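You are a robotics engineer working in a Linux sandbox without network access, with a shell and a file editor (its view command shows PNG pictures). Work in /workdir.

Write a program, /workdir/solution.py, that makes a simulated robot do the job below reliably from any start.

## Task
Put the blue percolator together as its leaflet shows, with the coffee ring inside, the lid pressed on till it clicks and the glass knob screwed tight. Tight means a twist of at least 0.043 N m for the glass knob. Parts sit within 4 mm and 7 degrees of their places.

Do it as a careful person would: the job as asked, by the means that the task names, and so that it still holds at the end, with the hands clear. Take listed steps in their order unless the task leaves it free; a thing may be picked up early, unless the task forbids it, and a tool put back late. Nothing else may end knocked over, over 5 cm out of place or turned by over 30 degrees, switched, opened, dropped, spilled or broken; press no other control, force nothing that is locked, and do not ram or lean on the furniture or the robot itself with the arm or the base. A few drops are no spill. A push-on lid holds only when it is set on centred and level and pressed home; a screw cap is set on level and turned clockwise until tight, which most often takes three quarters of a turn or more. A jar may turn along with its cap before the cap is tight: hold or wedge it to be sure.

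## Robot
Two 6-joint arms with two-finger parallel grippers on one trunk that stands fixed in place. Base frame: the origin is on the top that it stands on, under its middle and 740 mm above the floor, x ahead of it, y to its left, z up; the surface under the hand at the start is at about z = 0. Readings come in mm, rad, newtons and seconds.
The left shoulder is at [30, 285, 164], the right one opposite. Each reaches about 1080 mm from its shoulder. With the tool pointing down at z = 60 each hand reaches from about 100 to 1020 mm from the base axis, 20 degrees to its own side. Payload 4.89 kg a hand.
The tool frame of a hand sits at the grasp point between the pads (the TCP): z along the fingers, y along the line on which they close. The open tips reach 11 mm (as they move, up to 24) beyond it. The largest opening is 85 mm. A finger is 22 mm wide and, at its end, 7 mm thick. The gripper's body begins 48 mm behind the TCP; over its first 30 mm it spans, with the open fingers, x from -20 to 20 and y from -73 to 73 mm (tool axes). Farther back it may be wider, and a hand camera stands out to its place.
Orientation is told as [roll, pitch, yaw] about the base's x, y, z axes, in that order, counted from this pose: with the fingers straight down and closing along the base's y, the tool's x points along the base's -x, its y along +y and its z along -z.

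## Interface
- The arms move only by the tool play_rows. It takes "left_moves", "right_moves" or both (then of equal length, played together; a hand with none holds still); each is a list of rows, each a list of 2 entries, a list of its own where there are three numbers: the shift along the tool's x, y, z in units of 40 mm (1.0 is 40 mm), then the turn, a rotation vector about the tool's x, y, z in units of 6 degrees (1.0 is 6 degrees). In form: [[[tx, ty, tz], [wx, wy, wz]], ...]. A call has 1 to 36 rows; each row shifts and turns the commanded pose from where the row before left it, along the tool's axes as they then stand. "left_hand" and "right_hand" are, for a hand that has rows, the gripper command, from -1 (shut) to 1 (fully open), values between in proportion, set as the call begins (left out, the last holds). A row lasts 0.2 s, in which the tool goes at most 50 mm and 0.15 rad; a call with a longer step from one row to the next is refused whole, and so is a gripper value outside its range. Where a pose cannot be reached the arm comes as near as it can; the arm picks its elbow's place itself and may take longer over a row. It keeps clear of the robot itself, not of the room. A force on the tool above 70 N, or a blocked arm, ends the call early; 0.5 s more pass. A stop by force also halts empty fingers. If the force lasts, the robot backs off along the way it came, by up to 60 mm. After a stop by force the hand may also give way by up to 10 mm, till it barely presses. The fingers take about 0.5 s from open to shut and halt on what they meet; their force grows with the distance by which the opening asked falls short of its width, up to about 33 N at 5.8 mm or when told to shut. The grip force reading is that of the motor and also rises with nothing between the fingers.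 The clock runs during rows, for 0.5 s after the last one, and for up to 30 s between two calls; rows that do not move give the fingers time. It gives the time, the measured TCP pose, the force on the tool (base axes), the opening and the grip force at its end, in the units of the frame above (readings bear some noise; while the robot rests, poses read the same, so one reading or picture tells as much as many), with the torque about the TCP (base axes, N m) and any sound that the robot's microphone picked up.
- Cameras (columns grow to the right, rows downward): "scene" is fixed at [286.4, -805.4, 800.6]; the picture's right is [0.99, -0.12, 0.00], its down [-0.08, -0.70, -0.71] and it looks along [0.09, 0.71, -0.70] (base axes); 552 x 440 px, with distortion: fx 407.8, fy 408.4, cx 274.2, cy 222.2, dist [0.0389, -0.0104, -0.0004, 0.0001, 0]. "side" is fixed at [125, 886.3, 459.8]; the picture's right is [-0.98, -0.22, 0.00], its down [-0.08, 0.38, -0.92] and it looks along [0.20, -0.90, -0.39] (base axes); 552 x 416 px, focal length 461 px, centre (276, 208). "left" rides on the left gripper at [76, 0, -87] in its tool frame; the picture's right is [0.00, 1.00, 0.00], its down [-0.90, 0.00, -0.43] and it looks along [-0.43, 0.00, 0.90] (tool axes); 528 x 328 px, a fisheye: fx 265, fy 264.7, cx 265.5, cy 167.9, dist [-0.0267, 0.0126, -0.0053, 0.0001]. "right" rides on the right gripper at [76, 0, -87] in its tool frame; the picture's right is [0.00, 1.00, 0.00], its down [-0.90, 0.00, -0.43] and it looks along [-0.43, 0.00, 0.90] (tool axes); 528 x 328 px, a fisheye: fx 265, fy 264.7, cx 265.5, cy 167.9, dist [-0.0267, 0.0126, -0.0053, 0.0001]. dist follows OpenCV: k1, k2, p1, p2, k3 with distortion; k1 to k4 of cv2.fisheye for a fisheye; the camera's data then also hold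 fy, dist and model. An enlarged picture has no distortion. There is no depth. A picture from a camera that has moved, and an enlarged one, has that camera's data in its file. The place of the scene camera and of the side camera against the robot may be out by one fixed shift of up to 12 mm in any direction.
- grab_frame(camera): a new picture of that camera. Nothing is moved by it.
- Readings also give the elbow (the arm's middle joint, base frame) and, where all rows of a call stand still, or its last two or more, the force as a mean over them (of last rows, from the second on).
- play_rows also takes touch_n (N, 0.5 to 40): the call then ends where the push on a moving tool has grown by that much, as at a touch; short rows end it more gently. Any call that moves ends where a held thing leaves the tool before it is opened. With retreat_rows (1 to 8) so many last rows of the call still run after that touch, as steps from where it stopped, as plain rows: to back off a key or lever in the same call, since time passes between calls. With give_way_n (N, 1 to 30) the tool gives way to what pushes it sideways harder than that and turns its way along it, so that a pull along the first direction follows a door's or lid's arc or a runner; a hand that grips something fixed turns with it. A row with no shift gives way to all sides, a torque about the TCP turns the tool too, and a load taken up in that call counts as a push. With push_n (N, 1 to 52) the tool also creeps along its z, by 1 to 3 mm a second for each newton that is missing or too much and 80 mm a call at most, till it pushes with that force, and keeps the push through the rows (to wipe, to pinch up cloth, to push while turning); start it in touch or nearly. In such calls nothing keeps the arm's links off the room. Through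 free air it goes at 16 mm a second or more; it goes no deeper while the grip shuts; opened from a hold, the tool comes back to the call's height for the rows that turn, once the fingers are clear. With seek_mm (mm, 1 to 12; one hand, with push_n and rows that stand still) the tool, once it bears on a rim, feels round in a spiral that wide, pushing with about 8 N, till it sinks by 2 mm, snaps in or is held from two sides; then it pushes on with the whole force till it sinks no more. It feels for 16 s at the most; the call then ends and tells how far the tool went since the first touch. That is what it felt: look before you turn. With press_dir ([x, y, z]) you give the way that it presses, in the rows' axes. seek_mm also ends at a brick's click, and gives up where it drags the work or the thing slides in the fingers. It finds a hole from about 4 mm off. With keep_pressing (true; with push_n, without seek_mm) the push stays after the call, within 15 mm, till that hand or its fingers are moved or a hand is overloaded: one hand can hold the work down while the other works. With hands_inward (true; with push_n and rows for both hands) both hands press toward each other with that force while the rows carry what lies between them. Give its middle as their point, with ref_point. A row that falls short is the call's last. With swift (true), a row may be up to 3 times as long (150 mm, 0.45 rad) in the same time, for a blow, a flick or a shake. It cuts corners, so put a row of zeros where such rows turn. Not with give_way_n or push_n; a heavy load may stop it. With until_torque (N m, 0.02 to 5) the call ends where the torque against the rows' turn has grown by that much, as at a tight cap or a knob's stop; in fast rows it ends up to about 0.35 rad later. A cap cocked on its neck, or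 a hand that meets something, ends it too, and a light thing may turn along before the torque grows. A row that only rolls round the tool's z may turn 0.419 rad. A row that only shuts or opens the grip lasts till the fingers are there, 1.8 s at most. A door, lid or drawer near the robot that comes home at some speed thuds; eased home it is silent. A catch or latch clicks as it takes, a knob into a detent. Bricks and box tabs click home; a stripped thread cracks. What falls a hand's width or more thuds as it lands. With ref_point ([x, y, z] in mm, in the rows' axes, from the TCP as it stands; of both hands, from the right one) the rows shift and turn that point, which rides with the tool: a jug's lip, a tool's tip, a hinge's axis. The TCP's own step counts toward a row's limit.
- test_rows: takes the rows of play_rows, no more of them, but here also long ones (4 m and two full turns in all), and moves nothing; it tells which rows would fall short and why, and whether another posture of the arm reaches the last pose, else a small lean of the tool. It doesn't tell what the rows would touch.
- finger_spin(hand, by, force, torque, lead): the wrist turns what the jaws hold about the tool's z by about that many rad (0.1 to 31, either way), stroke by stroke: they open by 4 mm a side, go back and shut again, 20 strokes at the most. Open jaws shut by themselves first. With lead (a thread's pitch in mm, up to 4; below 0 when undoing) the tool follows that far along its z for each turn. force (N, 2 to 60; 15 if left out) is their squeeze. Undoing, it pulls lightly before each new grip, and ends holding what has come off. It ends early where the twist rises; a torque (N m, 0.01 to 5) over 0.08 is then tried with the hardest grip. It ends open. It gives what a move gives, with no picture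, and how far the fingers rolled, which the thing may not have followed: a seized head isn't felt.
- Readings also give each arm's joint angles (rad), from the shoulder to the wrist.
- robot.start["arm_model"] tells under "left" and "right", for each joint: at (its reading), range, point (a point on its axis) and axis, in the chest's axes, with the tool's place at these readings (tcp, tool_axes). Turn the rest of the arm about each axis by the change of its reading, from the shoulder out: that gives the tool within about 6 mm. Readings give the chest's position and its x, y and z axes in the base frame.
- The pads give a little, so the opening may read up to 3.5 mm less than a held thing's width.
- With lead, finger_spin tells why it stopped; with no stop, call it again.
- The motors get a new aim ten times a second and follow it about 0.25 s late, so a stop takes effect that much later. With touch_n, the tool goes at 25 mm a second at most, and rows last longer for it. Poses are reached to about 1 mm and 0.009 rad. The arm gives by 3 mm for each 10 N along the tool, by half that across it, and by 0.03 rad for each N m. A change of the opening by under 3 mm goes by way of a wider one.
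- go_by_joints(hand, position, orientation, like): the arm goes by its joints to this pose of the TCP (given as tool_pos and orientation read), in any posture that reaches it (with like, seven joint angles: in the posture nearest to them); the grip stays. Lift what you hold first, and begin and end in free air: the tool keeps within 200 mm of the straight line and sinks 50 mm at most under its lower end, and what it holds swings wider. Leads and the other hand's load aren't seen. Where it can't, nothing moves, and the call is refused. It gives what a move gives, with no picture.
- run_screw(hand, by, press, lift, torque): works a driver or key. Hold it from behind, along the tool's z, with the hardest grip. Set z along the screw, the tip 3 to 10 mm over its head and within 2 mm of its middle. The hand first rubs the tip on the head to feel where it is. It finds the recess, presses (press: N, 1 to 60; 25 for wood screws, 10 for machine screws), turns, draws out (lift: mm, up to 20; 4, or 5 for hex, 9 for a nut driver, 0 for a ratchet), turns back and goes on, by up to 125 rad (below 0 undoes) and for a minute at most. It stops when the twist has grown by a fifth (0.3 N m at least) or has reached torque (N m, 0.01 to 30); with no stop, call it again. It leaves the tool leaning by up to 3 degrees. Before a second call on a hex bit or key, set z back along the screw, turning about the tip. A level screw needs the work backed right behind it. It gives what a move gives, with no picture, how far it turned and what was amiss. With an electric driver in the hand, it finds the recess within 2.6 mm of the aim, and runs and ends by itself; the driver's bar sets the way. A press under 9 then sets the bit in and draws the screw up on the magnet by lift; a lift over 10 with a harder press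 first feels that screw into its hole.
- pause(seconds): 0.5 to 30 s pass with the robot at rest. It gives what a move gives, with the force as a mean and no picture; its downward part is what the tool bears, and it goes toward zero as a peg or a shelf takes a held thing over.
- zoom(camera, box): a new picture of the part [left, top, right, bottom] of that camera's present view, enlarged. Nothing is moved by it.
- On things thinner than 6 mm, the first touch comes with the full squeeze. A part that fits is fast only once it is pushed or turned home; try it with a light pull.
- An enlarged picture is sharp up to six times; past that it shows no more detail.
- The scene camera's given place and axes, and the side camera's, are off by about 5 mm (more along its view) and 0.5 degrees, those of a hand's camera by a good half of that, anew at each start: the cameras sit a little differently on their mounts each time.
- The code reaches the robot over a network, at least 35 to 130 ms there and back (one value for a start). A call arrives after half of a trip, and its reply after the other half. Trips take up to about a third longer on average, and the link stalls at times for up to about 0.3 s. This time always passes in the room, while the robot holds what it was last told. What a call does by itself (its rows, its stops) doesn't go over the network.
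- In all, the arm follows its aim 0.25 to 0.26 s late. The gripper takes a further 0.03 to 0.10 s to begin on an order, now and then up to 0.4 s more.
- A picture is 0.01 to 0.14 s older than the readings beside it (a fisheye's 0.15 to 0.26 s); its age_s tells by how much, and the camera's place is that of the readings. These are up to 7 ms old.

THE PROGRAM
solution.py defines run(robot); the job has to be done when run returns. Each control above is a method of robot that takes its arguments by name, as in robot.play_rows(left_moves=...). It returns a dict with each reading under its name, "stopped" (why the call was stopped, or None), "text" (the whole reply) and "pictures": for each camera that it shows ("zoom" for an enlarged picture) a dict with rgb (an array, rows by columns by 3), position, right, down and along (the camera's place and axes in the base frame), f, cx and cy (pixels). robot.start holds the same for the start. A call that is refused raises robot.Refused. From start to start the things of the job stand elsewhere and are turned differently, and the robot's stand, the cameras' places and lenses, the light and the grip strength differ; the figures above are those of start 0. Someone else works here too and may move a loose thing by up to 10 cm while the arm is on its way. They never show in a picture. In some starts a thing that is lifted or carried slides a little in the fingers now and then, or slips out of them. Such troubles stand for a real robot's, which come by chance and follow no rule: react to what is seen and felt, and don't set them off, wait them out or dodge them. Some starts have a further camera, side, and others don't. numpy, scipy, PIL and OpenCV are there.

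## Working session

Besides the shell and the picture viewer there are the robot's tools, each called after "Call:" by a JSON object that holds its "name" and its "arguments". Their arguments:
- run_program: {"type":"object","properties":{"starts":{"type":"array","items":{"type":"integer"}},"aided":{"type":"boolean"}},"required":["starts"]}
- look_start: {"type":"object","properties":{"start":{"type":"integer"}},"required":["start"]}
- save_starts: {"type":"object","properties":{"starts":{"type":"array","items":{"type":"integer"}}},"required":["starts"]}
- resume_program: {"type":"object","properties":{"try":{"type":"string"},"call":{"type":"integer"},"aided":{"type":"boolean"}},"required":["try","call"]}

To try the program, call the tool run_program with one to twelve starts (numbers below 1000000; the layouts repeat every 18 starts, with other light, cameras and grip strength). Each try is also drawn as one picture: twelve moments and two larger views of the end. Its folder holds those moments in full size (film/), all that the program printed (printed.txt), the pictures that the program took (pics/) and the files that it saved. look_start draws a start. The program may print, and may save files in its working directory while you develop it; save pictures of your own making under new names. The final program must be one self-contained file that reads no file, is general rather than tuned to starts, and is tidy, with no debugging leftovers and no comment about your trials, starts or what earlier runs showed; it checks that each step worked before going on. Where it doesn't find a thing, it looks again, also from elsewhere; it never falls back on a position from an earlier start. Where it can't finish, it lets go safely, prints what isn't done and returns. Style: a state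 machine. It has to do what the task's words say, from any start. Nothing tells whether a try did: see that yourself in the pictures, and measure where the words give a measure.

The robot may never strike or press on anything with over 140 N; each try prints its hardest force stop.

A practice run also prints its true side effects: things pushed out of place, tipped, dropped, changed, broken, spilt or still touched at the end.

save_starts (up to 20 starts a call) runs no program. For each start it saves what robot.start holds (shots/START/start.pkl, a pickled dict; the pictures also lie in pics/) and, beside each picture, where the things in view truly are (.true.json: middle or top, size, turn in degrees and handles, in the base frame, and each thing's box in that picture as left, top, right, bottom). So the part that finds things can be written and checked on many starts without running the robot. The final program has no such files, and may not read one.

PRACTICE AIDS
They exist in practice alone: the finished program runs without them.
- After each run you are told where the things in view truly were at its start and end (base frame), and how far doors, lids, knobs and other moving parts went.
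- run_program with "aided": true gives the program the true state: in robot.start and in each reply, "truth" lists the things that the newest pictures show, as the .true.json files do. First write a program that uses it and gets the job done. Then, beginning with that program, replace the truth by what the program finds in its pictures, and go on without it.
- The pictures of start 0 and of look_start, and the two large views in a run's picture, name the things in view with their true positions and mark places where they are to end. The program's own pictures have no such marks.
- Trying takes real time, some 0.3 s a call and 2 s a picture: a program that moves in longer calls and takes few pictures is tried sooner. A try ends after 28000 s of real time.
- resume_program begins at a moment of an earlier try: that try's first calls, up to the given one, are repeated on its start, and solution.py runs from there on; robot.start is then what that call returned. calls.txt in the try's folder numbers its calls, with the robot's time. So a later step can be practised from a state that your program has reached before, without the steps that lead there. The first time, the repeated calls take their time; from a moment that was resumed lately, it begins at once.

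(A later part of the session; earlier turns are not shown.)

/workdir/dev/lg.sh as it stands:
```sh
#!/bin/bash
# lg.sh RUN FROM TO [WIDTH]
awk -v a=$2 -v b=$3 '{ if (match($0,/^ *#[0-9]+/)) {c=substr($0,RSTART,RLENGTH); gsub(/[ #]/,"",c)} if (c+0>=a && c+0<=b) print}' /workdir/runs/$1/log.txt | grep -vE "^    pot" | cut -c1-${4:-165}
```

```bash
cd /workdir && ls && ls src tmp | head -60 && wc -l src/*.py && grep -c SHORT runs/055_*/log.txt; dev/lg.sh 055_start138 250 290
```

```text
dev
pics
runs
shots
solution.py
src
start0
tmp
src:
00_head.py
10_geom.py
15_parts.py
20_view.py
25_sight.py
30_arm.py
40_cell.py
60_job.py

tmp:
20_view_old.py
a0.txt
a1.txt
ed.py
final_031.py
final_044.py
final_052.py
final_pre_tidy.py
k.txt
lay.png
layouts.txt
m.png
m12.png
m2.png
m7.png
o1.txt
o2.txt
offs_0178.pkl
scene0.png
scene1.png
solution_dev018.py
spots.pkl
src_018
src_030
src_032
src_043
src_047
src_052
src_pre_tidy
v.png
v2.png
   18 src/00_head.py
  115 src/10_geom.py
  155 src/15_parts.py
  114 src/20_view.py
  150 src/25_sight.py
  195 src/30_arm.py
  149 src/40_cell.py
  667 src/60_job.py
 1563 total
runs/055_start112/log.txt:0
runs/055_start117/log.txt:0
runs/055_start120/log.txt:1
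runs/055_start138/log.txt:2
#250 t=370 advance lid
#250 t=370 choose glass knob
    right lean 40 roll 0.7
#252 t=375 find glass knob
   #253 fit glass knob q=0.70 moved=[-0.3, 0.5, 0.0] tilt=0.0 err=[0.7, -1.5, 0.0] true tilt 0
#253 t=375 approach glass knob
   #255 p=[115.2, -303.6, 76.5] F=[0.1, 0.3, -0.5] Tz=0.0 w=57.2 None 
   #256 fit glass knob q=0.71 moved=[-0.6, -0.1, 0.0] tilt=0.0 err=[0.1, -1.5, 0.0] true tilt 0
#259 t=387 grasp glass knob
   #260 p=[116.8, -303.2, 36.6] F=[0.6, 0.2, 0.3] Tz=-0.05 w=57.2 None 
   #264 SHORT p=[116.7, -304.1, 42.5] w=33.5 q=[0.86, -0.24, 0.0, 2.66, 1.86, 2.0, -0.58]  row 1 (row 1: the arm would meet the robot's body; short by 8.0 mm and 0.0
   #266 SHORT p=[122.6, -303.9, 47.5] w=33.5 q=[0.84, -0.25, 0.0, 2.65, 1.84, 2.01, -0.6]  row 2 (row 2: the arm would meet the robot's body; short by 5.0 mm and 0.0
   #266 p=[122.6, -303.9, 47.5] F=[0.0, 0.4, -0.1] Tz=0.02 w=33.5 None 
!! glass knob, grasp: the arm fell short
#266 t=394 recover glass knob
#267 t=397 carry glass knob
   OFF pot [341.9 -89.4] 98.0 p stem[0.1, 0.4] spring[0.1, 0.4] basket[0.1, -0.6] e ring[1.1, 0.4]  plate[0.1, -0.6] lid[-0.9, -0.6]
   #270 fit lid q=0.73 moved=[-0.1, -0.2, 0.0] tilt=0.0 err=[0.1, -1.3, 0.0] true tilt 0
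#270 t=402 align glass knob
   #272 fit glass knob in hand q=0.78 moved=[-0.4, -0.0, 0.9] tilt=0.1 err=[-0.3, -1.8, 1.1] true tilt 0
   #273 fit lid q=0.92 moved=[0.2, 0.0, 0.0] tilt=0.0 err=[0.3, -1.3, 0.0] true tilt 0
#275 t=407 insert glass knob
   #277 p=[342.0, -81.5, 210.3] F=[-1.5, -0.8, 0.6] Tz=-0.04 w=33.5 row 7 (right hand): TOUCH 
#279 t=413 verify glass knob
   OFF pot [341.9 -89.4] 98.0 p stem[0.1, 0.4] spring[1.1, 1.4] basket[1.1, 0.4] e ring[1.1, 0.4]  plate[1.1, 0.4] lid[0.1, -0.6] s knob[0.1, -0.6]
   #281 fit glass knob q=0.89 moved=[0.3, -0.1, 0.0] tilt=0.0 err=[-0.6, -1.4, 0.0] true tilt 0
#281 t=415 screw glass knob
   OFF pot [341.9 -89.4] 98.0 p stem[0.1, 0.4] spring[1.1, 1.4] basket[1.1, 0.4] e ring[1.1, 0.4]  plate[1.1, 0.4] lid[0.1, -0.6] s knob[0.1, -0.6]
   #284 fit lid q=0.76 moved=[0.1, 0.8, 0.0] tilt=0.0 err=[-0.8, -0.5, 0.0] true tilt 0
   #286 p=[341.0, -90.6, 208.2] F=[-0.1, -0.8, -0.3] Tz=0.02 w=57.4 None 
   #289 p=[341.4, -89.7, 208.2] F=[-0.4, 3.1, 9.7] Tz=0.06 w=33.7 None 
   #290 p=[342.0, -90.1, 207.2] F=[0.8, 0.4, 10.4] Tz=-0.01 w=33.7 None 
```

```bash
cd /workdir && cat src/00_head.py src/10_geom.py src/15_parts.py src/20_view.py
```

```text
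"""Puts the blue percolator together as its leaflet shows.

The hand cameras find the parts by their round edges. A state machine then takes each part in
turn, measures it in the fingers and the pot below it, lowers it by touch and checks its seat.
Lengths are in mm, angles in rad, poses 4 x 4 matrices in the base frame.
"""
import heapq
import re
from dataclasses import dataclass
from functools import cached_property, lru_cache
from itertools import chain, islice, product, takewhile

import cv2
import numpy as np
from scipy.optimize import least_squares
from scipy.spatial import cKDTree
from scipy.spatial.transform import Rotation

# ---------------------------------------------------------------- geometry

UP = np.array([0.0, 0.0, 1.0])
FINGERS_DOWN = np.diag([-1.0, 1.0, -1.0])


def frame(position, axes=np.eye(3)):
    """A pose as a 4 x 4 matrix."""
    pose = np.eye(4)
    pose[:3, :3], pose[:3, 3] = axes, position
    return pose


def turn(vector):
    return Rotation.from_rotvec(vector).as_matrix()


def turn_vector(axes):
    return Rotation.from_matrix(axes).as_rotvec()


def shifted(pose, shift):
    return frame(pose[:3, 3] + shift, pose[:3, :3])


def carried(pose, points):
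    return np.asarray(points, float) @ pose[:3, :3].T + pose[:3, 3]


def unit(vectors):
    return vectors / (np.linalg.norm(vectors, axis=-1, keepdims=True) + 1e-9)


def limited(vector, length):
    return unit(vector) * min(length, np.linalg.norm(vector))


def wrap(angle):
    return (angle + np.pi) % (2 * np.pi) - np.pi


def hand_axes(yaw, lean=0.0):
    """Fingers down, turned by yaw, then leant about the line on which they close."""
    return turn(UP * yaw) @ FINGERS_DOWN @ turn([0.0, lean, 0.0])


def yaw_of(pose):
    return np.arctan2(-pose[0, 1], pose[1, 1])


def tilt_of(pose):
    return np.arccos(np.clip(pose[2, 2], -1, 1))


def tumbled(pose):
    return tilt_of(pose) > 1


def slant(tool, place):
    """How far a hand is from pointing down the axis of a part."""
    return np.arccos(np.clip(-tool[:3, 2] @ place[:3, 2], -1, 1))


def between(a, b, share):
    swing = turn_vector(a[:3, :3].T @ b[:3, :3])
    return frame(a[:3, 3] + share * (b[:3, 3] - a[:3, 3]), a[:3, :3] @ turn(share * swing))


def gap_to_rod(points, a, b):
    """Distance of points from the segment a-b."""
    along = b - a
    share = np.clip((points - a) @ along / (along @ along + 1e-9), 0, 1)
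    return np.linalg.norm(points - a - share[..., None] * along, axis=-1)


def fingertip(opening):
    """How far the fingertips reach beyond the TCP."""
    return np.sqrt(57.0 ** 2 - (opening / 2 - 6.2) ** 2) - 33.0


def hand_blocks(opening):
    """The gripper as convex blocks of eight corners each, in the tool frame."""
    def block(half_x, outline, x=0.0):
        return [(x + side * half_x, y, z) for side in (-1, 1) for y, z in outline]

    def box(half_x, y0, y1, z0, z1, x=0.0):
        return block(half_x, [(y0, z0), (y1, z0), (y1, z1), (y0, z1)], x)

    pad, tip = opening / 2, fingertip(opening)
    knuckle = np.interp(opening, [0, 85], [64, 73]), np.interp(opening, [0, 85], [-62, -90])
    finger = np.array([
        box(11, pad, pad + 7, tip - 38, tip),
        box(11, pad + 6, pad + 14, tip - 42, tip - 6),
        block(13.5, [(pad, tip - 39), (pad + 14, tip - 38), (pad + 32, tip - 46), (pad + 28, tip - 58)]),
        block(8, [(pad + 20, tip - 50), (pad + 32, tip - 48), knuckle, (knuckle[0] - 12, knuckle[1] - 8)]),
        block(19, [(pad, tip - 46), (pad + 14, tip - 48), (20, -80), (5, -80)])])
    body = np.array([
        block(13, [(-20, -48), (20, -48), (43, -80), (-43, -80)]),
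        box(13, -62, 62, -102, -78),
        box(32, -38, 38, -150, -102),
        box(12, -14, 14, -125, -82, x=-43),
        box(18, -8, 8, -128, -100, x=50),
        box(17, -14, 14, -115, -80, x=80)])
    return np.concatenate([finger, finger * [1, -1, 1], body])


def beads(rods):
    """Rods (end, end, radius) as a chain of balls (x, y, z, radius)."""
    return np.concatenate([np.linspace([*a, radius], [*b, radius], int(np.linalg.norm(np.subtract(b, a)) / (0.6 * radius)) + 2)
                           for a, b, radius in rods])


def circle(radius, count=24):
    angle = np.linspace(0, 2 * np.pi, count, endpoint=False)
    return radius * np.stack([np.cos(angle), np.sin(angle), 0 * angle], -1)
# ------------------------------------------------------------------- parts

class Body:
    """A round thing. Its outline (radius, height) runs outward along the bottom and back along the top."""

    def __init__(self, outline, ribs=()):
        self.outline, self.ribs = np.array(outline, float), ribs  # ribs: heights of rings that show from the side
        self.steps = np.roll(self.outline, -1, 0) - self.outline
        self.normals = unit(self.steps[:, ::-1] * [1, -1])
        self.radius, self.height = self.outline.max(0)

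    def hides(self, points, eye):
        """Which of the points lie behind the body, all in its own frame."""
        rays = unit(eye - points)[:, None]
        starts = points[:, None] + 0.4 * rays
        (radius, z), (wider, higher) = self.outline.T, self.steps.T
        climb = np.where(abs(rays[..., 2]) < 1e-4, 1e-4, rays[..., 2])
        way, more = (z - starts[..., 2]) / climb, higher / climb
        spot, drift = starts[..., :2] + way[..., None] * rays[..., :2], more[..., None] * rays[..., :2]
        a = (drift ** 2).sum(-1) - wider ** 2 + 1e-9
        b = (spot * drift).sum(-1) - radius * wider
        square = b ** 2 - a * ((spot ** 2).sum(-1) - radius ** 2)
        shares = (-b + np.multiply.outer([-1, 1], np.sqrt(np.maximum(square, 0)))) / a
        return ((square > 0) & (shares >= 0) & (shares <= 1) & (way + shares * more > 0)).any((0, 2))

    def edges(self, eye):
        """Points and directions of the creases and the silhouette, as seen from eye in the body's frame."""
        reach, side = np.hypot(*eye[:2]) + 1e-6, np.arctan2(eye[1], eye[0])
        points, ways = [], []

        def add(radius, angle, z, way):
            points.append(np.stack(np.broadcast_arrays(radius * np.cos(angle), radius * np.sin(angle), z), -1))
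            ways.append(np.stack(np.broadcast_arrays(*way, angle)[:3], -1))

        for (radius, z), step, before, after in zip(self.outline, self.steps, np.roll(self.normals, 1, 0), self.normals):
            angle = np.linspace(0, 2 * np.pi, int(14 * np.sqrt(radius)), endpoint=False)
            facing = [across * (reach * np.cos(angle - side) - radius) + up * (eye[2] - z) > 0 for across, up in (before, after)]
            angle = angle[facing[0] | facing[1] if before @ after < 0.78 else facing[0] != facing[1]]
            add(radius, angle, z, (-np.sin(angle), np.cos(angle), 0.0))
            length = np.linalg.norm(step)
            if length > 3 and after[0] > 0.05:
                grazing = (radius - after[1] * (eye[2] - z) / after[0]) / reach
                share = np.linspace(0, 1, int(2.5 * np.sqrt(length)) + 2)[1:-1]
                for angle in side + np.arccos(np.clip(grazing, -1, 1)) * np.array([-1, 1] if abs(grazing) < 1 else []):
                    add(radius + share * step[0], np.full(len(share), angle), z + share * step[1],
                        (step[0] * np.cos(angle), step[0] * np.sin(angle), step[1]))
        for z in self.ribs if abs(eye[2]) < 0.5 * reach else ():
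            angle = side + np.linspace(-1.5, 1.5, 18)
            add(self.radius, angle, z, (-np.sin(angle), np.cos(angle), 0.0))
        points, ways = np.concatenate(points), unit(np.concatenate(ways))
        shown = ~self.hides(points, eye)
        return points[shown], ways[shown]

    @cached_property
    def skin(self):
        """Points all over the body."""
        spacing = 5.0
        rings = [corner + share * step for corner, step in zip(self.outline, self.steps)
                 for share in np.arange(0, 1, spacing / (np.linalg.norm(step) + 1e-6))]
        return np.array([(radius * np.cos(angle), radius * np.sin(angle), z) for radius, z in rings
                         for angle in np.linspace(0, 2 * np.pi, int(2 * np.pi * radius / spacing) + 3, endpoint=False)])


@dataclass(eq=False)
class Part:
    name: str
    body: Body
    marks: list           # circles (radius, height) that show from above, the outermost first
    tint: tuple           # its redness and yellowness against the table
    seat: float = 0.0     # height of its foot in the finished percolator
    guide: "Part" = None  # what it is centred on
    width: float = 0.0    # the opening that holds it
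    tips: float = 0.0     # height of the fingertips over its foot as they hold it
    slack: float = 24.0   # how much wider the fingers open to take it
    lean: float = 30.0    # degrees that the hand may lean
    drop: float = 0.0     # how far it slides down alone, where the hand can't follow
    aside: float = 0.0    # how far aside, at least, it is held for the camera to see it and the percolator apart
    tumbles: tuple = ()   # the tilts, in degrees, at which it may lie after a fall
    wheel: bool = False   # whether it then stands on its edge, and is taken by its ends

    def middle(self, place):
        return carried(place, UP * self.body.height / 2)

    def resting(self, spot, way=0.0, tilt=0.0):
        """Its pose when it rests on this spot, tipped by tilt toward the direction way."""
        axes = turn(UP * way) @ turn([0, tilt, 0])
        return frame(spot - axes[:, 2] * [1, 1, 0] * self.body.height / 2 - UP * (self.body.skin @ axes[2]).min(), axes)

    def on_edge(self, place):
        return self.wheel and tumbled(place)

    def credit(self, pose, quality):
        """What a fit is worth. The edges of a tumbled part agree less well."""
        return quality / (0.9 if self.wheel else 0.64) if tumbled(pose) else quality

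    def span(self, place):
        """The opening that holds the part where it is."""
        return self.body.height if self.on_edge(place) else self.width

    def grasp(self, place, yaw, lean):
        """The tool's pose for holding the part where it is."""
        axes, pinch = hand_axes(yaw, lean), carried(place, UP * (self.tips + 8))
        pinch[2] = max(pinch[2] - 8, 2.5) + 8 * np.cos(lean) + 11 * abs(np.sin(lean))
        if self.on_edge(place):
            pinch = self.middle(place) - (self.body.radius - 14) * axes[:, 2]
        return frame(pinch - (fingertip(self.span(place)) - 8) * axes[:, 2], axes)

    def pinched(self, pose):
        """The part's pose in the tool frame once the pads have centred it and squared it up."""
        pinch, axis = carried(pose, UP * self.tips) * [1, 0, 1], unit(pose[:3, 2] * [1, 0, 1])
        return frame(pinch - self.tips * axis, turn([0, np.arctan2(axis[0], axis[2]), 0]))


POT = Part(
    "pot",
    Body([(0, 0), (61, 0), (52.2, 141), (51.7, 142.4), (52.7, 144), (50.7, 143.4), (50.5, 142), (59, 4), (0, 4)]),
    marks=[(52.6, 145)], tint=(-1.0, -1.15))
STEM = Part(
    "pump stem",
    Body([(0, 0), (40, 0), (40, 2.5), (22, 14), (4, 14), (4, 64.5), (9, 64.5), (9, 65), (4, 65), (4, 158), (2.5, 159), (0, 159)]),
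    marks=[(40, 2), (9, 65)], tint=(-0.15, -0.28), seat=4, guide=POT, width=8, tips=104, tumbles=(103,))
SPRING = Part(
    "spring",
    Body([(6, 0), (7.2, 0), (7.2, 15.5), (7, 15.5)], ribs=(3.1, 6.2, 9.3, 12.4)),
    marks=[(7.5, 8)], tint=(-0.07, -0.17), seat=69, guide=STEM, width=15, tips=2.5, lean=40, drop=25, tumbles=(90,))
BASKET = Part(
    "basket",
    Body([(5.5, 0), (44, 0), (44, 45), (42.3, 45), (42.3, 3.5), (7.5, 3.5), (7.5, 44.3), (5.5, 44.3)]),
    marks=[(43.5, 45), (7, 45)], tint=(-0.22, -0.36), seat=85, guide=STEM, width=14.5, tips=25, slack=20, lean=20,
    tumbles=(90,), wheel=True)
RING = Part(
    "coffee ring",
    Body([(14, 0), (25, 0), (29.5, 4), (30.8, 14), (30.5, 18), (29, 23), (25, 26), (14, 26),
          (10, 23.5), (8.5, 21), (8.5, 8), (11, 2)]),
    marks=[(31, 14), (11, 22)], tint=(0.07, 0.03), seat=88, guide=BASKET, width=61, tips=6, drop=38,
    tumbles=(90,), wheel=True)
SPREADER = Part(
    "spreader plate",
    Body([(5.7, 0), (45, 0), (45, 2.7), (11, 2.7), (11, 18), (5.7, 18)]),
    marks=[(45, 2), (11, 18)], tint=(-0.28, -0.43), seat=130, guide=BASKET, width=21, tips=5, lean=40, aside=15)
LID = Part(
    "lid",
    Body([(49.5, 0), (49.5, 10), (53.5, 10), (53.5, 11), (40, 17), (17.5, 25), (17.5, 35.5), (11.5, 35.5),
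          (11.5, 22), (48, 8), (48, 0)]),
    marks=[(53.5, 10.5), (17.5, 36), (11.5, 36)], tint=(-0.74, -0.9), seat=137, guide=POT, width=34.5, tips=26, aside=15)
KNOB = Part(
    "glass knob",
    Body([(0, 0), (10.8, 0), (10.8, 6.7), (16.3, 6.7), (16.3, 12.7), (17, 25), (16.3, 29), (11, 34), (0, 35)]),
    marks=[(16.7, 22)], tint=(-0.32, -0.18), seat=172, guide=LID, width=33.5, tips=13, lean=50, tumbles=(88, 130, 180))

LEAFLET_ORDER = [POT, STEM, SPRING, BASKET, RING, SPREADER, LID, KNOB]

# The pot's handle lies along its x axis, its spout opposite. Rods are (end, end, radius).
HANDLE_AND_SPOUT = [((58, 0, 121), (101, 0, 121), 8), ((101, 0, 121), (101, 0, 37), 8), ((101, 0, 37), (62, 0, 37), 8),
                    ((-76, 0, 142), (-52, 14, 142), 4), ((-76, 0, 142), (-52, -14, 142), 4), ((-76, 0, 142), (-55, 0, 100), 5)]
# ---------------------------------------------------------------- pictures

def camera_pose(picture):
    axes = np.array([picture["right"], picture["down"], picture["along"]], float).T
    return frame(picture["position"], Rotation.from_matrix(axes).as_matrix())


def smooth(image, blur):
    return cv2.GaussianBlur(image, (0, 0), blur)


def edge_field(tones, blur):
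    """For each pixel, how clear an edge it lies on (0 to 1) times the doubled direction across it."""
    tones = smooth(tones, blur)
    x, y = cv2.Scharr(tones, cv2.CV_32F, 1, 0) * blur / 32, cv2.Scharr(tones, cv2.CV_32F, 0, 1) * blur / 32
    power = (x * x + y * y).sum(-1)
    scale = 0.5 * power + smooth(power, 2 * blur) + 1e-3
    return np.dstack([(x * x - y * y).sum(-1) / scale, 2 * (x * y).sum(-1) / scale]).astype(np.float32)


def sample(image, pixels):
    pixels = np.asarray(pixels, np.float32)
    flat = pixels.reshape(-1, pixels.shape[-2], 2)
    return cv2.remap(image, flat, None, cv2.INTER_LINEAR).reshape(*pixels.shape[:-1], *image.shape[2:])


class View:
    """A picture of a hand's camera, with the camera's place and what the hand itself covers."""

    def __init__(self, picture, correction=np.eye(4), tool=None, opening=85.0):
        self.lens, self.tool, self.opening = picture, tool, opening
        self.given = camera_pose(picture)
        self.pose = self.given @ correction
        self.size = np.array(picture["rgb"].shape[1::-1])
        self.fields = {}

    def project(self, points):
        x, y, z = np.moveaxis((np.asarray(points, float) - self.pose[:3, 3]) @ self.pose[:3, :3], -1, 0)
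        lens = self.lens
        if lens.get("model") == "fisheye":
            side = np.hypot(x, y) + 1e-9
            angle = np.minimum(np.arctan2(side, z), 1.4)
            scale = angle * np.polyval([*lens["dist"][::-1], 1.0], angle ** 2) / side
        else:
            scale = 1 / np.maximum(z, 1.0)
        return np.stack([lens["cx"] + lens["f"] * x * scale, lens["cy"] + lens.get("fy", lens["f"]) * y * scale], -1)

    @cached_property
    def tones(self):
        """Brightness, redness and yellowness, on a scale where shade changes the first alone."""
        red, green, blue = np.log(self.lens["rgb"].astype(np.float32) + 12).transpose(2, 0, 1)
        return np.dstack([(red + green + blue) / 3, 2 * (red - green), 1.5 * (green - blue)])

    @cached_property
    def contrast(self):
        """How strong an edge each pixel lies on, from 0 to 1."""
        tones = smooth(self.tones, 0.8)
        power = sum((cv2.Scharr(tones, cv2.CV_32F, *order) / 32) ** 2 for order in ((1, 0), (0, 1))).sum(-1)
        return power / (power + 0.03 ** 2)

    @cached_property
    def clear(self):
        """1 where the picture shows something else than the hand."""
        mask = np.ones(self.size[::-1], np.float32)
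        mask[:2] = mask[-2:] = mask[:, :2] = mask[:, -2:] = 0
        for block in carried(self.tool, hand_blocks(self.opening)[:11]):
            cv2.fillConvexPoly(mask, cv2.convexHull(np.clip(self.project(block), -9999, 9999).astype(np.int32)), 0)
        margin = 2 * int(self.lens["f"] / 130) + 1
        return cv2.erode(mask, np.ones((margin, margin), np.uint8))

    def field(self, blur):
        blur = 1.5 ** np.clip(np.round(np.log(blur) / np.log(1.5)), 0, 6)
        if blur not in self.fields:
            self.fields[blur] = edge_field(self.tones, blur) * self.clear[..., None]
        return self.fields[blur]

    def eye(self, pose):
        return carried(np.linalg.inv(pose), self.pose[:3, 3])

    def edges(self, body, pose, others=()):
        """The body's edge points that this picture would show, with their doubled directions in it."""
        points, ways = body.edges(self.eye(pose))
        placed = carried(pose, points)
        pixels = self.project(placed)
        shown = sample(self.clear, pixels) > 0.5
        for other, where in others:
            shown &= ~other.hides(carried(np.linalg.inv(where), placed), self.eye(where))
        x, y = unit(self.project(carried(pose, points + 0.1 * ways)) - pixels).T
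        return points[shown], np.stack([y * y - x * x, -2 * x * y], -1)[shown]

    def fit(self, body, pose, freedom, others=(), rivals=8, doubt=0.05):
        """Move the body within freedom (rows of a shift and a turn, in its own frame) till its edges lie on the picture's.

        The search goes from coarse to fine, keeps some rivals at each stage and doubts far moves.
        Returns the best pose and how well its edges agree, from 0 to about 1."""
        freedom = np.array(freedom, float)
        side = 4 if len(freedom) < 3 else 3 if len(freedom) < 4 else 2
        lattice = np.stack(np.meshgrid(*[np.arange(-side, side + 1)] * len(freedom)), -1).reshape(-1, len(freedom))
        pixels_per_mm = self.lens["f"] / np.linalg.norm(self.eye(pose) - UP * body.height / 2)
        best, nodes, step = pose, lattice, 1 / side
        while True:
            points, across = self.edges(body, best, others)
            if len(points) < 20:
                return best, 0.0
            stride = step * np.linalg.norm(freedom[0, :3]) * pixels_per_mm
            moves = step * nodes @ freedom
            axes, places = pose[:3, :3] @ turn(moves[:, 3:]), carried(pose, moves[:, :3])
            pixels = self.project(points @ axes.transpose(0, 2, 1) + places[:, None])
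            scores = (sample(self.field(max(0.6 * stride, 0.22 * pixels_per_mm)), pixels) * across).sum((1, 2)) / len(points)
            order = np.argsort(doubt * ((step * nodes) ** 2).sum(1) - scores)
            best = frame(places[order[0]], axes[order[0]])
            if stride <= 0.4:
                return best, scores[order[0]]
            nodes, step = np.unique(np.concatenate(2 * nodes[order[:rivals], None] + lattice), axis=0), step / 2
```

```bash
cd /workdir && cat src/25_sight.py src/30_arm.py
```

```text
# ------------------------------------------------------------ finding parts

MAP_PITCH = 2.0
TABLE_MIDDLE, TABLE_REACH = np.array([250.0, 0.0]), np.array([400.0, 700.0])


def table_grid(middle, reach, pitch=MAP_PITCH):
    xs, ys = (at + np.arange(-half, half, pitch) for at, half in zip(middle, reach))
    return np.stack(np.meshgrid(xs, ys), -1).astype(np.float32)


def at_height(grid, z):
    return np.dstack([grid, np.full(grid.shape[:2], z)])


def table_tones(view):
    pixels = view.project(at_height(table_grid(TABLE_MIDDLE, (260, 480), 12), 0))
    shown = sample(view.clear, pixels) > 0.5
    return np.median(sample(view.tones, pixels)[shown] if shown.sum() > 50 else view.tones[view.clear > 0], axis=0)


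def band(inner, outer):
    """Kernels over a ring on the map: its mean, and the two that weigh edges which run along it."""
    reach = int(outer / MAP_PITCH) + 2
    x, y = np.meshgrid(*[np.arange(-reach, reach + 1, dtype=np.float32) * MAP_PITCH] * 2)
    radius = np.hypot(x, y) + 1e-6
    weight = np.clip(np.minimum(radius - inner, outer - radius) / MAP_PITCH + 0.5, 0, 1)
    weight /= weight.sum()
    return weight, weight * (x * x - y * y) / radius ** 2, weight * 2 * x * y / radius ** 2


def strip(angle, offset):
    """The kernel of the mean over a narrow strip on the map, this far beside the line through its middle."""
    x, y = np.meshgrid(*[np.arange(-70, 71, MAP_PITCH)] * 2)
    inside = (abs(x * np.cos(angle) + y * np.sin(angle)) < 65) & (abs(y * np.cos(angle) - x * np.sin(angle) - offset) < 5)
    return inside / np.float32(inside.sum())


def bareness(tint, field):
    """How much each spot looks like the bare table: of its colour, and without edges."""
    return np.exp(-0.5 * (smooth(tint, 1.0) ** 2).sum(-1) / 0.17 ** 2) * np.clip(1 - np.linalg.norm(field, axis=-1), 0, 1)


def rod_likeness(view, grid):
    """For each spot of the grid, how much the view looks like the stem's rod lying there on the bare table."""
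    pixels = view.project(at_height(grid, 20))
    tones, clear = sample(view.tones, pixels), sample(view.clear, pixels)
    field = edge_field(tones - smooth(tones, 2.5), 0.8) * clear[..., None]
    bare, best = bareness((tones - table_tones(view))[..., 1:], field) * clear, np.float32(0)
    for angle in np.radians(np.arange(0, 180, 7.5)):
        along = cv2.filter2D(field @ np.float32([-np.cos(2 * angle), -np.sin(2 * angle)]), -1, strip(angle, 0))
        best = np.maximum(best, along * np.minimum(*(cv2.filter2D(bare, -1, strip(angle, offset)) for offset in (18, -18))))
    return best.astype(np.float32)


def likeness(view, part, grid):
    """For each spot of the grid, how much the view looks like the part standing there on the bare table."""
    coarse = cv2.resize(grid, None, fx=0.25, fy=0.25, interpolation=cv2.INTER_AREA)
    roundness = 0.0
    for radius, z in part.marks[::-1]:
        pixels = cv2.resize(view.project(at_height(coarse, z)).astype(np.float32), grid.shape[1::-1])
        tones, clear = sample(view.tones, pixels), sample(view.clear, pixels)
        field = edge_field(tones, 0.8) * clear[..., None]
        kernels = band(radius - 1.2, radius + 1.2)[1:]
        roundness += sum(cv2.filter2D(field[..., k], -1, kernels[k]) for k in (0, 1)) / len(part.marks)
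    tint = (tones - table_tones(view))[..., 1:]
    off_colour = np.linalg.norm(cv2.filter2D(tint, -1, band(-9, 0.85 * radius)[0]) - part.tint, axis=-1)
    coloured = np.exp(-0.5 * (off_colour / (0.08 + 0.25 * np.hypot(*part.tint))) ** 2)
    alone = cv2.filter2D(bareness(tint, field) * clear, -1, band(radius + 6, radius + 20)[0])
    return (np.maximum(roundness, 0) * (0.3 + 0.7 * coloured) * (0.15 + 0.85 * alone)).astype(np.float32)


def peaks(scores, grid, spacing, least):
    """The highest spots of a map as (score, pose), best first."""
    spots = []
    while len(spots) < 12 and scores.max() > least:
        spot = grid[np.unravel_index(scores.argmax(), scores.shape)]
        spots.append((scores.max(), frame([*spot, 0.0])))
        scores[np.linalg.norm(grid - spot, axis=-1) < spacing] = 0
    return spots


def likely_spots(views, part, middle=TABLE_MIDDLE, reach=TABLE_REACH, fallen=False, least=0.08):
    """The likeliest places of the part as (score, pose), best first, by the two views that agree best."""
    grid = table_grid(middle, reach)
    maps = [np.maximum(likeness(view, part, grid), rod_likeness(view, grid) if fallen and part is STEM else 0) for view in views]
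    maps = [smooth(cv2.dilate(scores, np.ones((5, 5), np.uint8)), 1.0) for scores in maps]
    return peaks(np.sort(maps, 0)[-2:].mean(0), grid, part.body.radius + 10, least)


def changed_spots(views, earlier, part):
    """The places, as (score, pose), where the views show a new thing of the part's size against earlier views from there."""
    grid, radius, maps = table_grid(TABLE_MIDDLE, TABLE_REACH), part.body.radius, []
    for view, old in product(views, earlier):
        if np.linalg.norm((view.given - old.given)[:3, 3]) < 15:
            new_edges = np.maximum(view.contrast - cv2.dilate(old.contrast, np.ones((7, 7), np.uint8)), 0) * view.clear
            maps.append(cv2.filter2D(sample(new_edges, view.project(at_height(grid, radius))), -1, band(-9, radius + 6)[0]))
    return peaks(np.sort(maps, 0)[-3:].mean(0), grid, 2 * radius, 0.04) if maps else []


def lead(spots):
    """How far the likeliest of the spots is ahead of the next."""
    first, second, *_ = [score for score, _ in spots] + [0.0, 0.0]
    return first - second


def with_handle(views, place):
    """The pot's pose, turned so that its handle and spout lie where the views show a narrow blue stripe."""
    stripe = np.array([(x, 0, 121) for x in range(64, 102, 4)] + [(-x, 0, 140) for x in range(58, 72, 4)])
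    poses = [frame(place[:3, 3], turn(UP * yaw)) for yaw in np.radians(np.arange(0, 360, 3))]
    votes = np.zeros(len(poses))
    for view in views:
        blue = smooth((view.tones[..., 2] < table_tones(view)[2] - 0.45) * view.clear, 1.0)
        on, left, right = (sample(blue, view.project([carried(pose, stripe + [0, y, 0]) for pose in poses]))
                           for y in (0, 17, -17))
        votes += (on - np.maximum(left, right)).clip(0).mean(1)
    return poses[votes.argmax()]


def rim_rays(view, middle, radius):
    """Rays, in the camera's frame, to where a blue rim meets the table behind it."""
    radii = radius + np.arange(-4, 4, 0.1)
    outward = circle(1.0, 120)
    pixels = view.project(middle + outward[:, None] * radii[:, None])
    red, _, blue = view.lens["rgb"].astype(np.float32).transpose(2, 0, 1)
    warmth = sample(smooth(red - blue, 1.0), pixels)
    slope = warmth[:, 4:] - warmth[:, :-4]
    near_peak = abs(np.arange(slope.shape[1]) - slope.argmax(1)[:, None]) < 8
    weight = (np.maximum(slope - 0.5 * slope.max(1, keepdims=True), 0) + 1e-9) * near_peak
    points = middle + outward * (weight @ radii[2:-2] / weight.sum(1))[:, None]
    sharp = (slope.max(1) > 0.4 * np.median(slope.max(1))) & (sample(view.clear, pixels).min(1) > 0.5)
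    return carried(np.linalg.inv(view.pose), points[sharp])


def camera_correction(views, middles, radius, height):
    """How the camera really sits on its mount, from views of one rim at a known height; also the rim's mean misfit."""
    rays = [rim_rays(view, middle, radius) for view, middle in zip(views, middles)]
    x, y, _ = np.mean(middles, 0)

    def misfit(guess):
        gaps = [guess[:3] / 30, guess[3:6] * 5, [guess[8] - radius]]
        for view, bundle in zip(views, rays):
            camera = view.given @ frame(guess[:3], turn(guess[3:6]))
            ways = bundle @ camera[:3, :3].T
            hits = camera[:2, 3] + ways[:, :2] * (height - camera[2, 3]) / ways[:, 2:]
            gaps.append(np.linalg.norm(hits - guess[6:8], axis=1) - guess[8])
        return np.concatenate(gaps)

    best = least_squares(misfit, [0] * 6 + [x, y, radius], loss="soft_l1", f_scale=0.15, x_scale=[1] * 3 + [0.005] * 3 + [1] * 3)
    return frame(best.x[:3], turn(best.x[3:6])), np.median(abs(best.fun))
# -------------------------------------------------------------------- arms

ROW_MM, ROW_RAD, MOST_ROWS = 40.0, np.radians(6), 36
FELL_SHORT = "the arm fell short"


class Arm:
    """One arm: its readings, its kinematics, its moves and its camera."""

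    def __init__(self, link, side):
        self.link, self.side = link, side
        self.sign = 1.0 if side == "left" else -1.0
        model = link.reading["arm_model"][side]
        point, across = np.array(model["point"]), np.array(model["axis"][1])
        self.base = point[0] * [1, 1, 0] + link.reading["chest position"]

        def in_plane(vector):
            return np.linalg.norm(np.cross(vector, across))

        self.upper, self.fore = in_plane(point[3] - point[1]), in_plane(point[4] - point[3])
        self.offset = abs((point[5] - point[0]) @ across)
        self.wrist_link = abs((point[6] - point[5]) @ model["axis"][5])
        self.hand_length = abs((point[5] - model["tcp"]) @ model["axis"][6])
        self.aim = self.pose
        self.lens = link.reading["pictures"][side]
        self.mount = np.linalg.inv(self.pose) @ camera_pose(self.lens)
        self.correction, self.calibrated = np.eye(4), False

    def read(self, name):
        return self.link.reading[f"{self.side}_{name}"]

    @property
    def pose(self):
        return frame(self.read("tool_pos"), Rotation.from_euler("xyz", self.read("orientation")).as_matrix() @ FINGERS_DOWN)

    @property
    def opening(self):
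        return float(self.read("gripper_width"))

    # Kinematics, for the posture with the elbow up.

    def wrist(self, pose):
        return pose[:3, 3] - self.hand_length * pose[:3, 2]

    def heading(self, pose):
        """The direction of the plane in which the arm folds."""
        x, y, _ = self.wrist(pose) - self.base
        return np.arctan2(y, x) + self.sign * np.arcsin(min(1.0, self.offset / np.hypot(x, y)))

    def roll(self, pose):
        """About the angle of the last joint."""
        return wrap(yaw_of(pose) - self.heading(pose))

    def yaw_over(self, point, roll):
        """The yaw of the upright hand over this point, at this angle of the last joint."""
        return self.heading(frame(point, FINGERS_DOWN)) + roll

    def links(self, pose):
        """The arm as rods (end, end, radius) from the foot to the hand, or None if it can't take this pose."""
        wrist, heading = self.wrist(pose), self.heading(pose)
        if np.hypot(*(wrist - self.base)[:2]) < self.offset + 35:
            return None
        ahead = np.array([np.cos(heading), np.sin(heading), 0.0])
        inward = self.sign * np.cross(ahead, UP)
        bend = self.sign * np.cross(inward, pose[:3, 2])
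        if np.linalg.norm(bend) < 0.4:
            return None
        bend = unit(bend)
        corner = wrist - self.wrist_link * bend
        out, height = (corner - self.base) @ ahead, corner[2] - self.base[2]
        span = np.hypot(out, height)
        if not 150 < span < self.upper + self.fore - 25:
            return None
        rise = np.arctan2(height, out) + np.arccos((span ** 2 + self.upper ** 2 - self.fore ** 2) / (2 * span * self.upper))
        elbow = self.base + self.upper * (np.cos(rise) * ahead + np.sin(rise) * UP)
        side = self.offset * inward
        return [(self.base * [1, 1, 0], self.base + 10 * UP, 66.0),
                (self.base, self.base + 1.18 * side, 61.0),
                (self.base + side, elbow + side, 50.0),
                (elbow + 1.1 * side, elbow, 62.0),
                (elbow, corner - side, 42.0),
                (corner - 1.25 * side, corner, 48.0),
                (corner, wrist + 15 * bend, 42.0),
                (wrist - 15 * pose[:3, 2], wrist + 90 * pose[:3, 2], 42.0)]

    # Paths are lists of poses, one for each row.

    @staticmethod
    def line(start, goal, step=30.0):
        swing = np.linalg.norm(turn_vector(start[:3, :3].T @ goal[:3, :3]))
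        count = int(max(1, np.ceil(np.linalg.norm(goal[:3, 3] - start[:3, 3]) / step), np.ceil(swing / 0.13)))
        return [between(start, goal, (k + 1) / count) for k in range(count)]

    def sweep(self, start, goal):
        """A path that swings the wrist round the arm's foot and keeps the last joint within its range."""
        def polar(pose):
            x, y, z = self.wrist(pose) - self.base
            return np.array([np.hypot(x, y), np.arctan2(y, x), z, self.heading(pose) + self.roll(pose)])

        ends = polar(start), polar(goal)
        leans = [frame(np.zeros(3), turn(-UP * end[3]) @ pose[:3, :3]) for end, pose in zip(ends, (start, goal))]

        def at(share):
            radius, angle, z, yaw = ends[0] + share * (ends[1] - ends[0])
            axes = turn(UP * yaw) @ between(*leans, share)[:3, :3]
            wrist = self.base + [radius * np.cos(angle), radius * np.sin(angle), z]
            return frame(wrist + self.hand_length * axes[:, 2], axes)

        probes = [at(share) for share in np.linspace(0, 1, 9)]
        pace = max(max(np.linalg.norm(b[:3, 3] - a[:3, 3]) / 40, np.linalg.norm(turn_vector(a[:3, :3].T @ b[:3, :3])) / 0.14)
                   for a, b in zip(probes, probes[1:]))
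        count = int(np.ceil(8 * pace)) + 1
        return [at((k + 1) / count) for k in range(count)]

    def rows(self, path):
        rows, last = [], self.aim
        for pose in path:
            step = np.linalg.inv(last) @ pose
            rows.append([(step[:3, 3] / ROW_MM).tolist(), (turn_vector(step[:3, :3]) / ROW_RAD).tolist()])
            last = pose
        return rows

    def reaches(self, path, then=()):
        """Whether the robot says that it can follow this path, and go on through the poses in then."""
        path = path[::-1][::int(np.ceil(len(path) / 10))][::-1] + list(then)
        return "fall short" not in self.link.call("test_rows", **{f"{self.side}_moves": self.rows(path)})["text"]

    # Moves return why they were stopped, or None.

    def follow(self, path, opening=None, rest=0, **options):
        path = list(path) + [path[-1] if path else self.aim] * rest
        if opening is not None:
            options[f"{self.side}_hand"] = float(np.clip(opening / 42.5 - 1, -1, 1))
        for first in range(0, len(path), MOST_ROWS):
            piece = path[first:first + MOST_ROWS]
            reply = self.link.call("play_rows", **{f"{self.side}_moves": self.rows(piece)}, **options)
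            self.aim, miss = piece[-1], self.pose[:3, 3] - piece[-1][:3, 3]
            if "push_n" in options:
                self.aim, miss = shifted(self.aim, UP * miss[2]), miss[:2]
            if reply["stopped"] or np.linalg.norm(miss) > (14 if "touch_n" in options else 5):
                self.aim = self.pose
            if reply["stopped"] or np.linalg.norm(miss) > 14:
                return reply["stopped"] or FELL_SHORT
        return None

    def move(self, goal, step=30.0, **options):
        return self.follow(self.line(self.aim, goal, step), **options)

    def grip(self, opening):
        return self.follow([], opening, rest=4)

    def settle(self, goal, point=np.zeros(3), **options):
        """Go to a pose, and trim it until the readings agree at this point of the tool frame."""
        stopped, wanted = self.move(goal, 12.0, **options), goal @ frame(point)
        for _ in range(6):
            error = wanted[:3, 3] - carried(self.pose, point)
            swing = turn_vector(goal[:3, :3] @ self.pose[:3, :3].T)
            if stopped or (np.hypot(*error[:2]) < 0.6 and abs(error[2]) < 1.2 and np.linalg.norm(swing) < 0.007):
                return stopped
            swing *= np.linalg.norm(swing) > 0.004
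            self.aim = frame(wanted[:3, 3] - 0.7 * error, turn(-0.7 * swing) @ goal[:3, :3]) @ frame(-point)
            stopped = self.move(goal, **options)
        return stopped or (FELL_SHORT if np.linalg.norm(goal[:3, 3] - self.pose[:3, 3]) > 2.5 else None)

    # Pictures.

    def picture(self):
        picture = self.link.call("grab_frame", camera=self.side)["pictures"][self.side]
        return View(picture, self.correction, self.pose, self.opening)

    def close_up(self, points):
        """An enlarged picture of the part of the view that holds these points, or None if they are out of sight."""
        view = View(self.lens)
        view.pose = self.pose @ self.mount
        pixels = view.project(points)
        low, high = np.maximum(pixels.min(0) - 6, 0), np.minimum(pixels.max(0) + 6, view.size)
        if min(high - low) < 12:
            return None
        reply = self.link.call("zoom", camera=self.side, box=[int(v) for v in (*low, *high)])
        return View(reply["pictures"]["zoom"], self.correction, self.pose, self.opening)


class Link:
    """The robot, with its newest readings."""

    def __init__(self, robot):
        self.robot, self.reading = robot, dict(robot.start)
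        self.clicked = False  # whether the lid was heard to click, and not to pop up since

    def call(self, name, **arguments):
        reply = getattr(self.robot, name)(**arguments)
        self.reading.update({key: value for key, value in reply.items() if key != "pictures"})
        for sound in re.findall("snap|click|pop", str(reply.get("heard"))):
            self.clicked = sound != "pop"
        return reply
```

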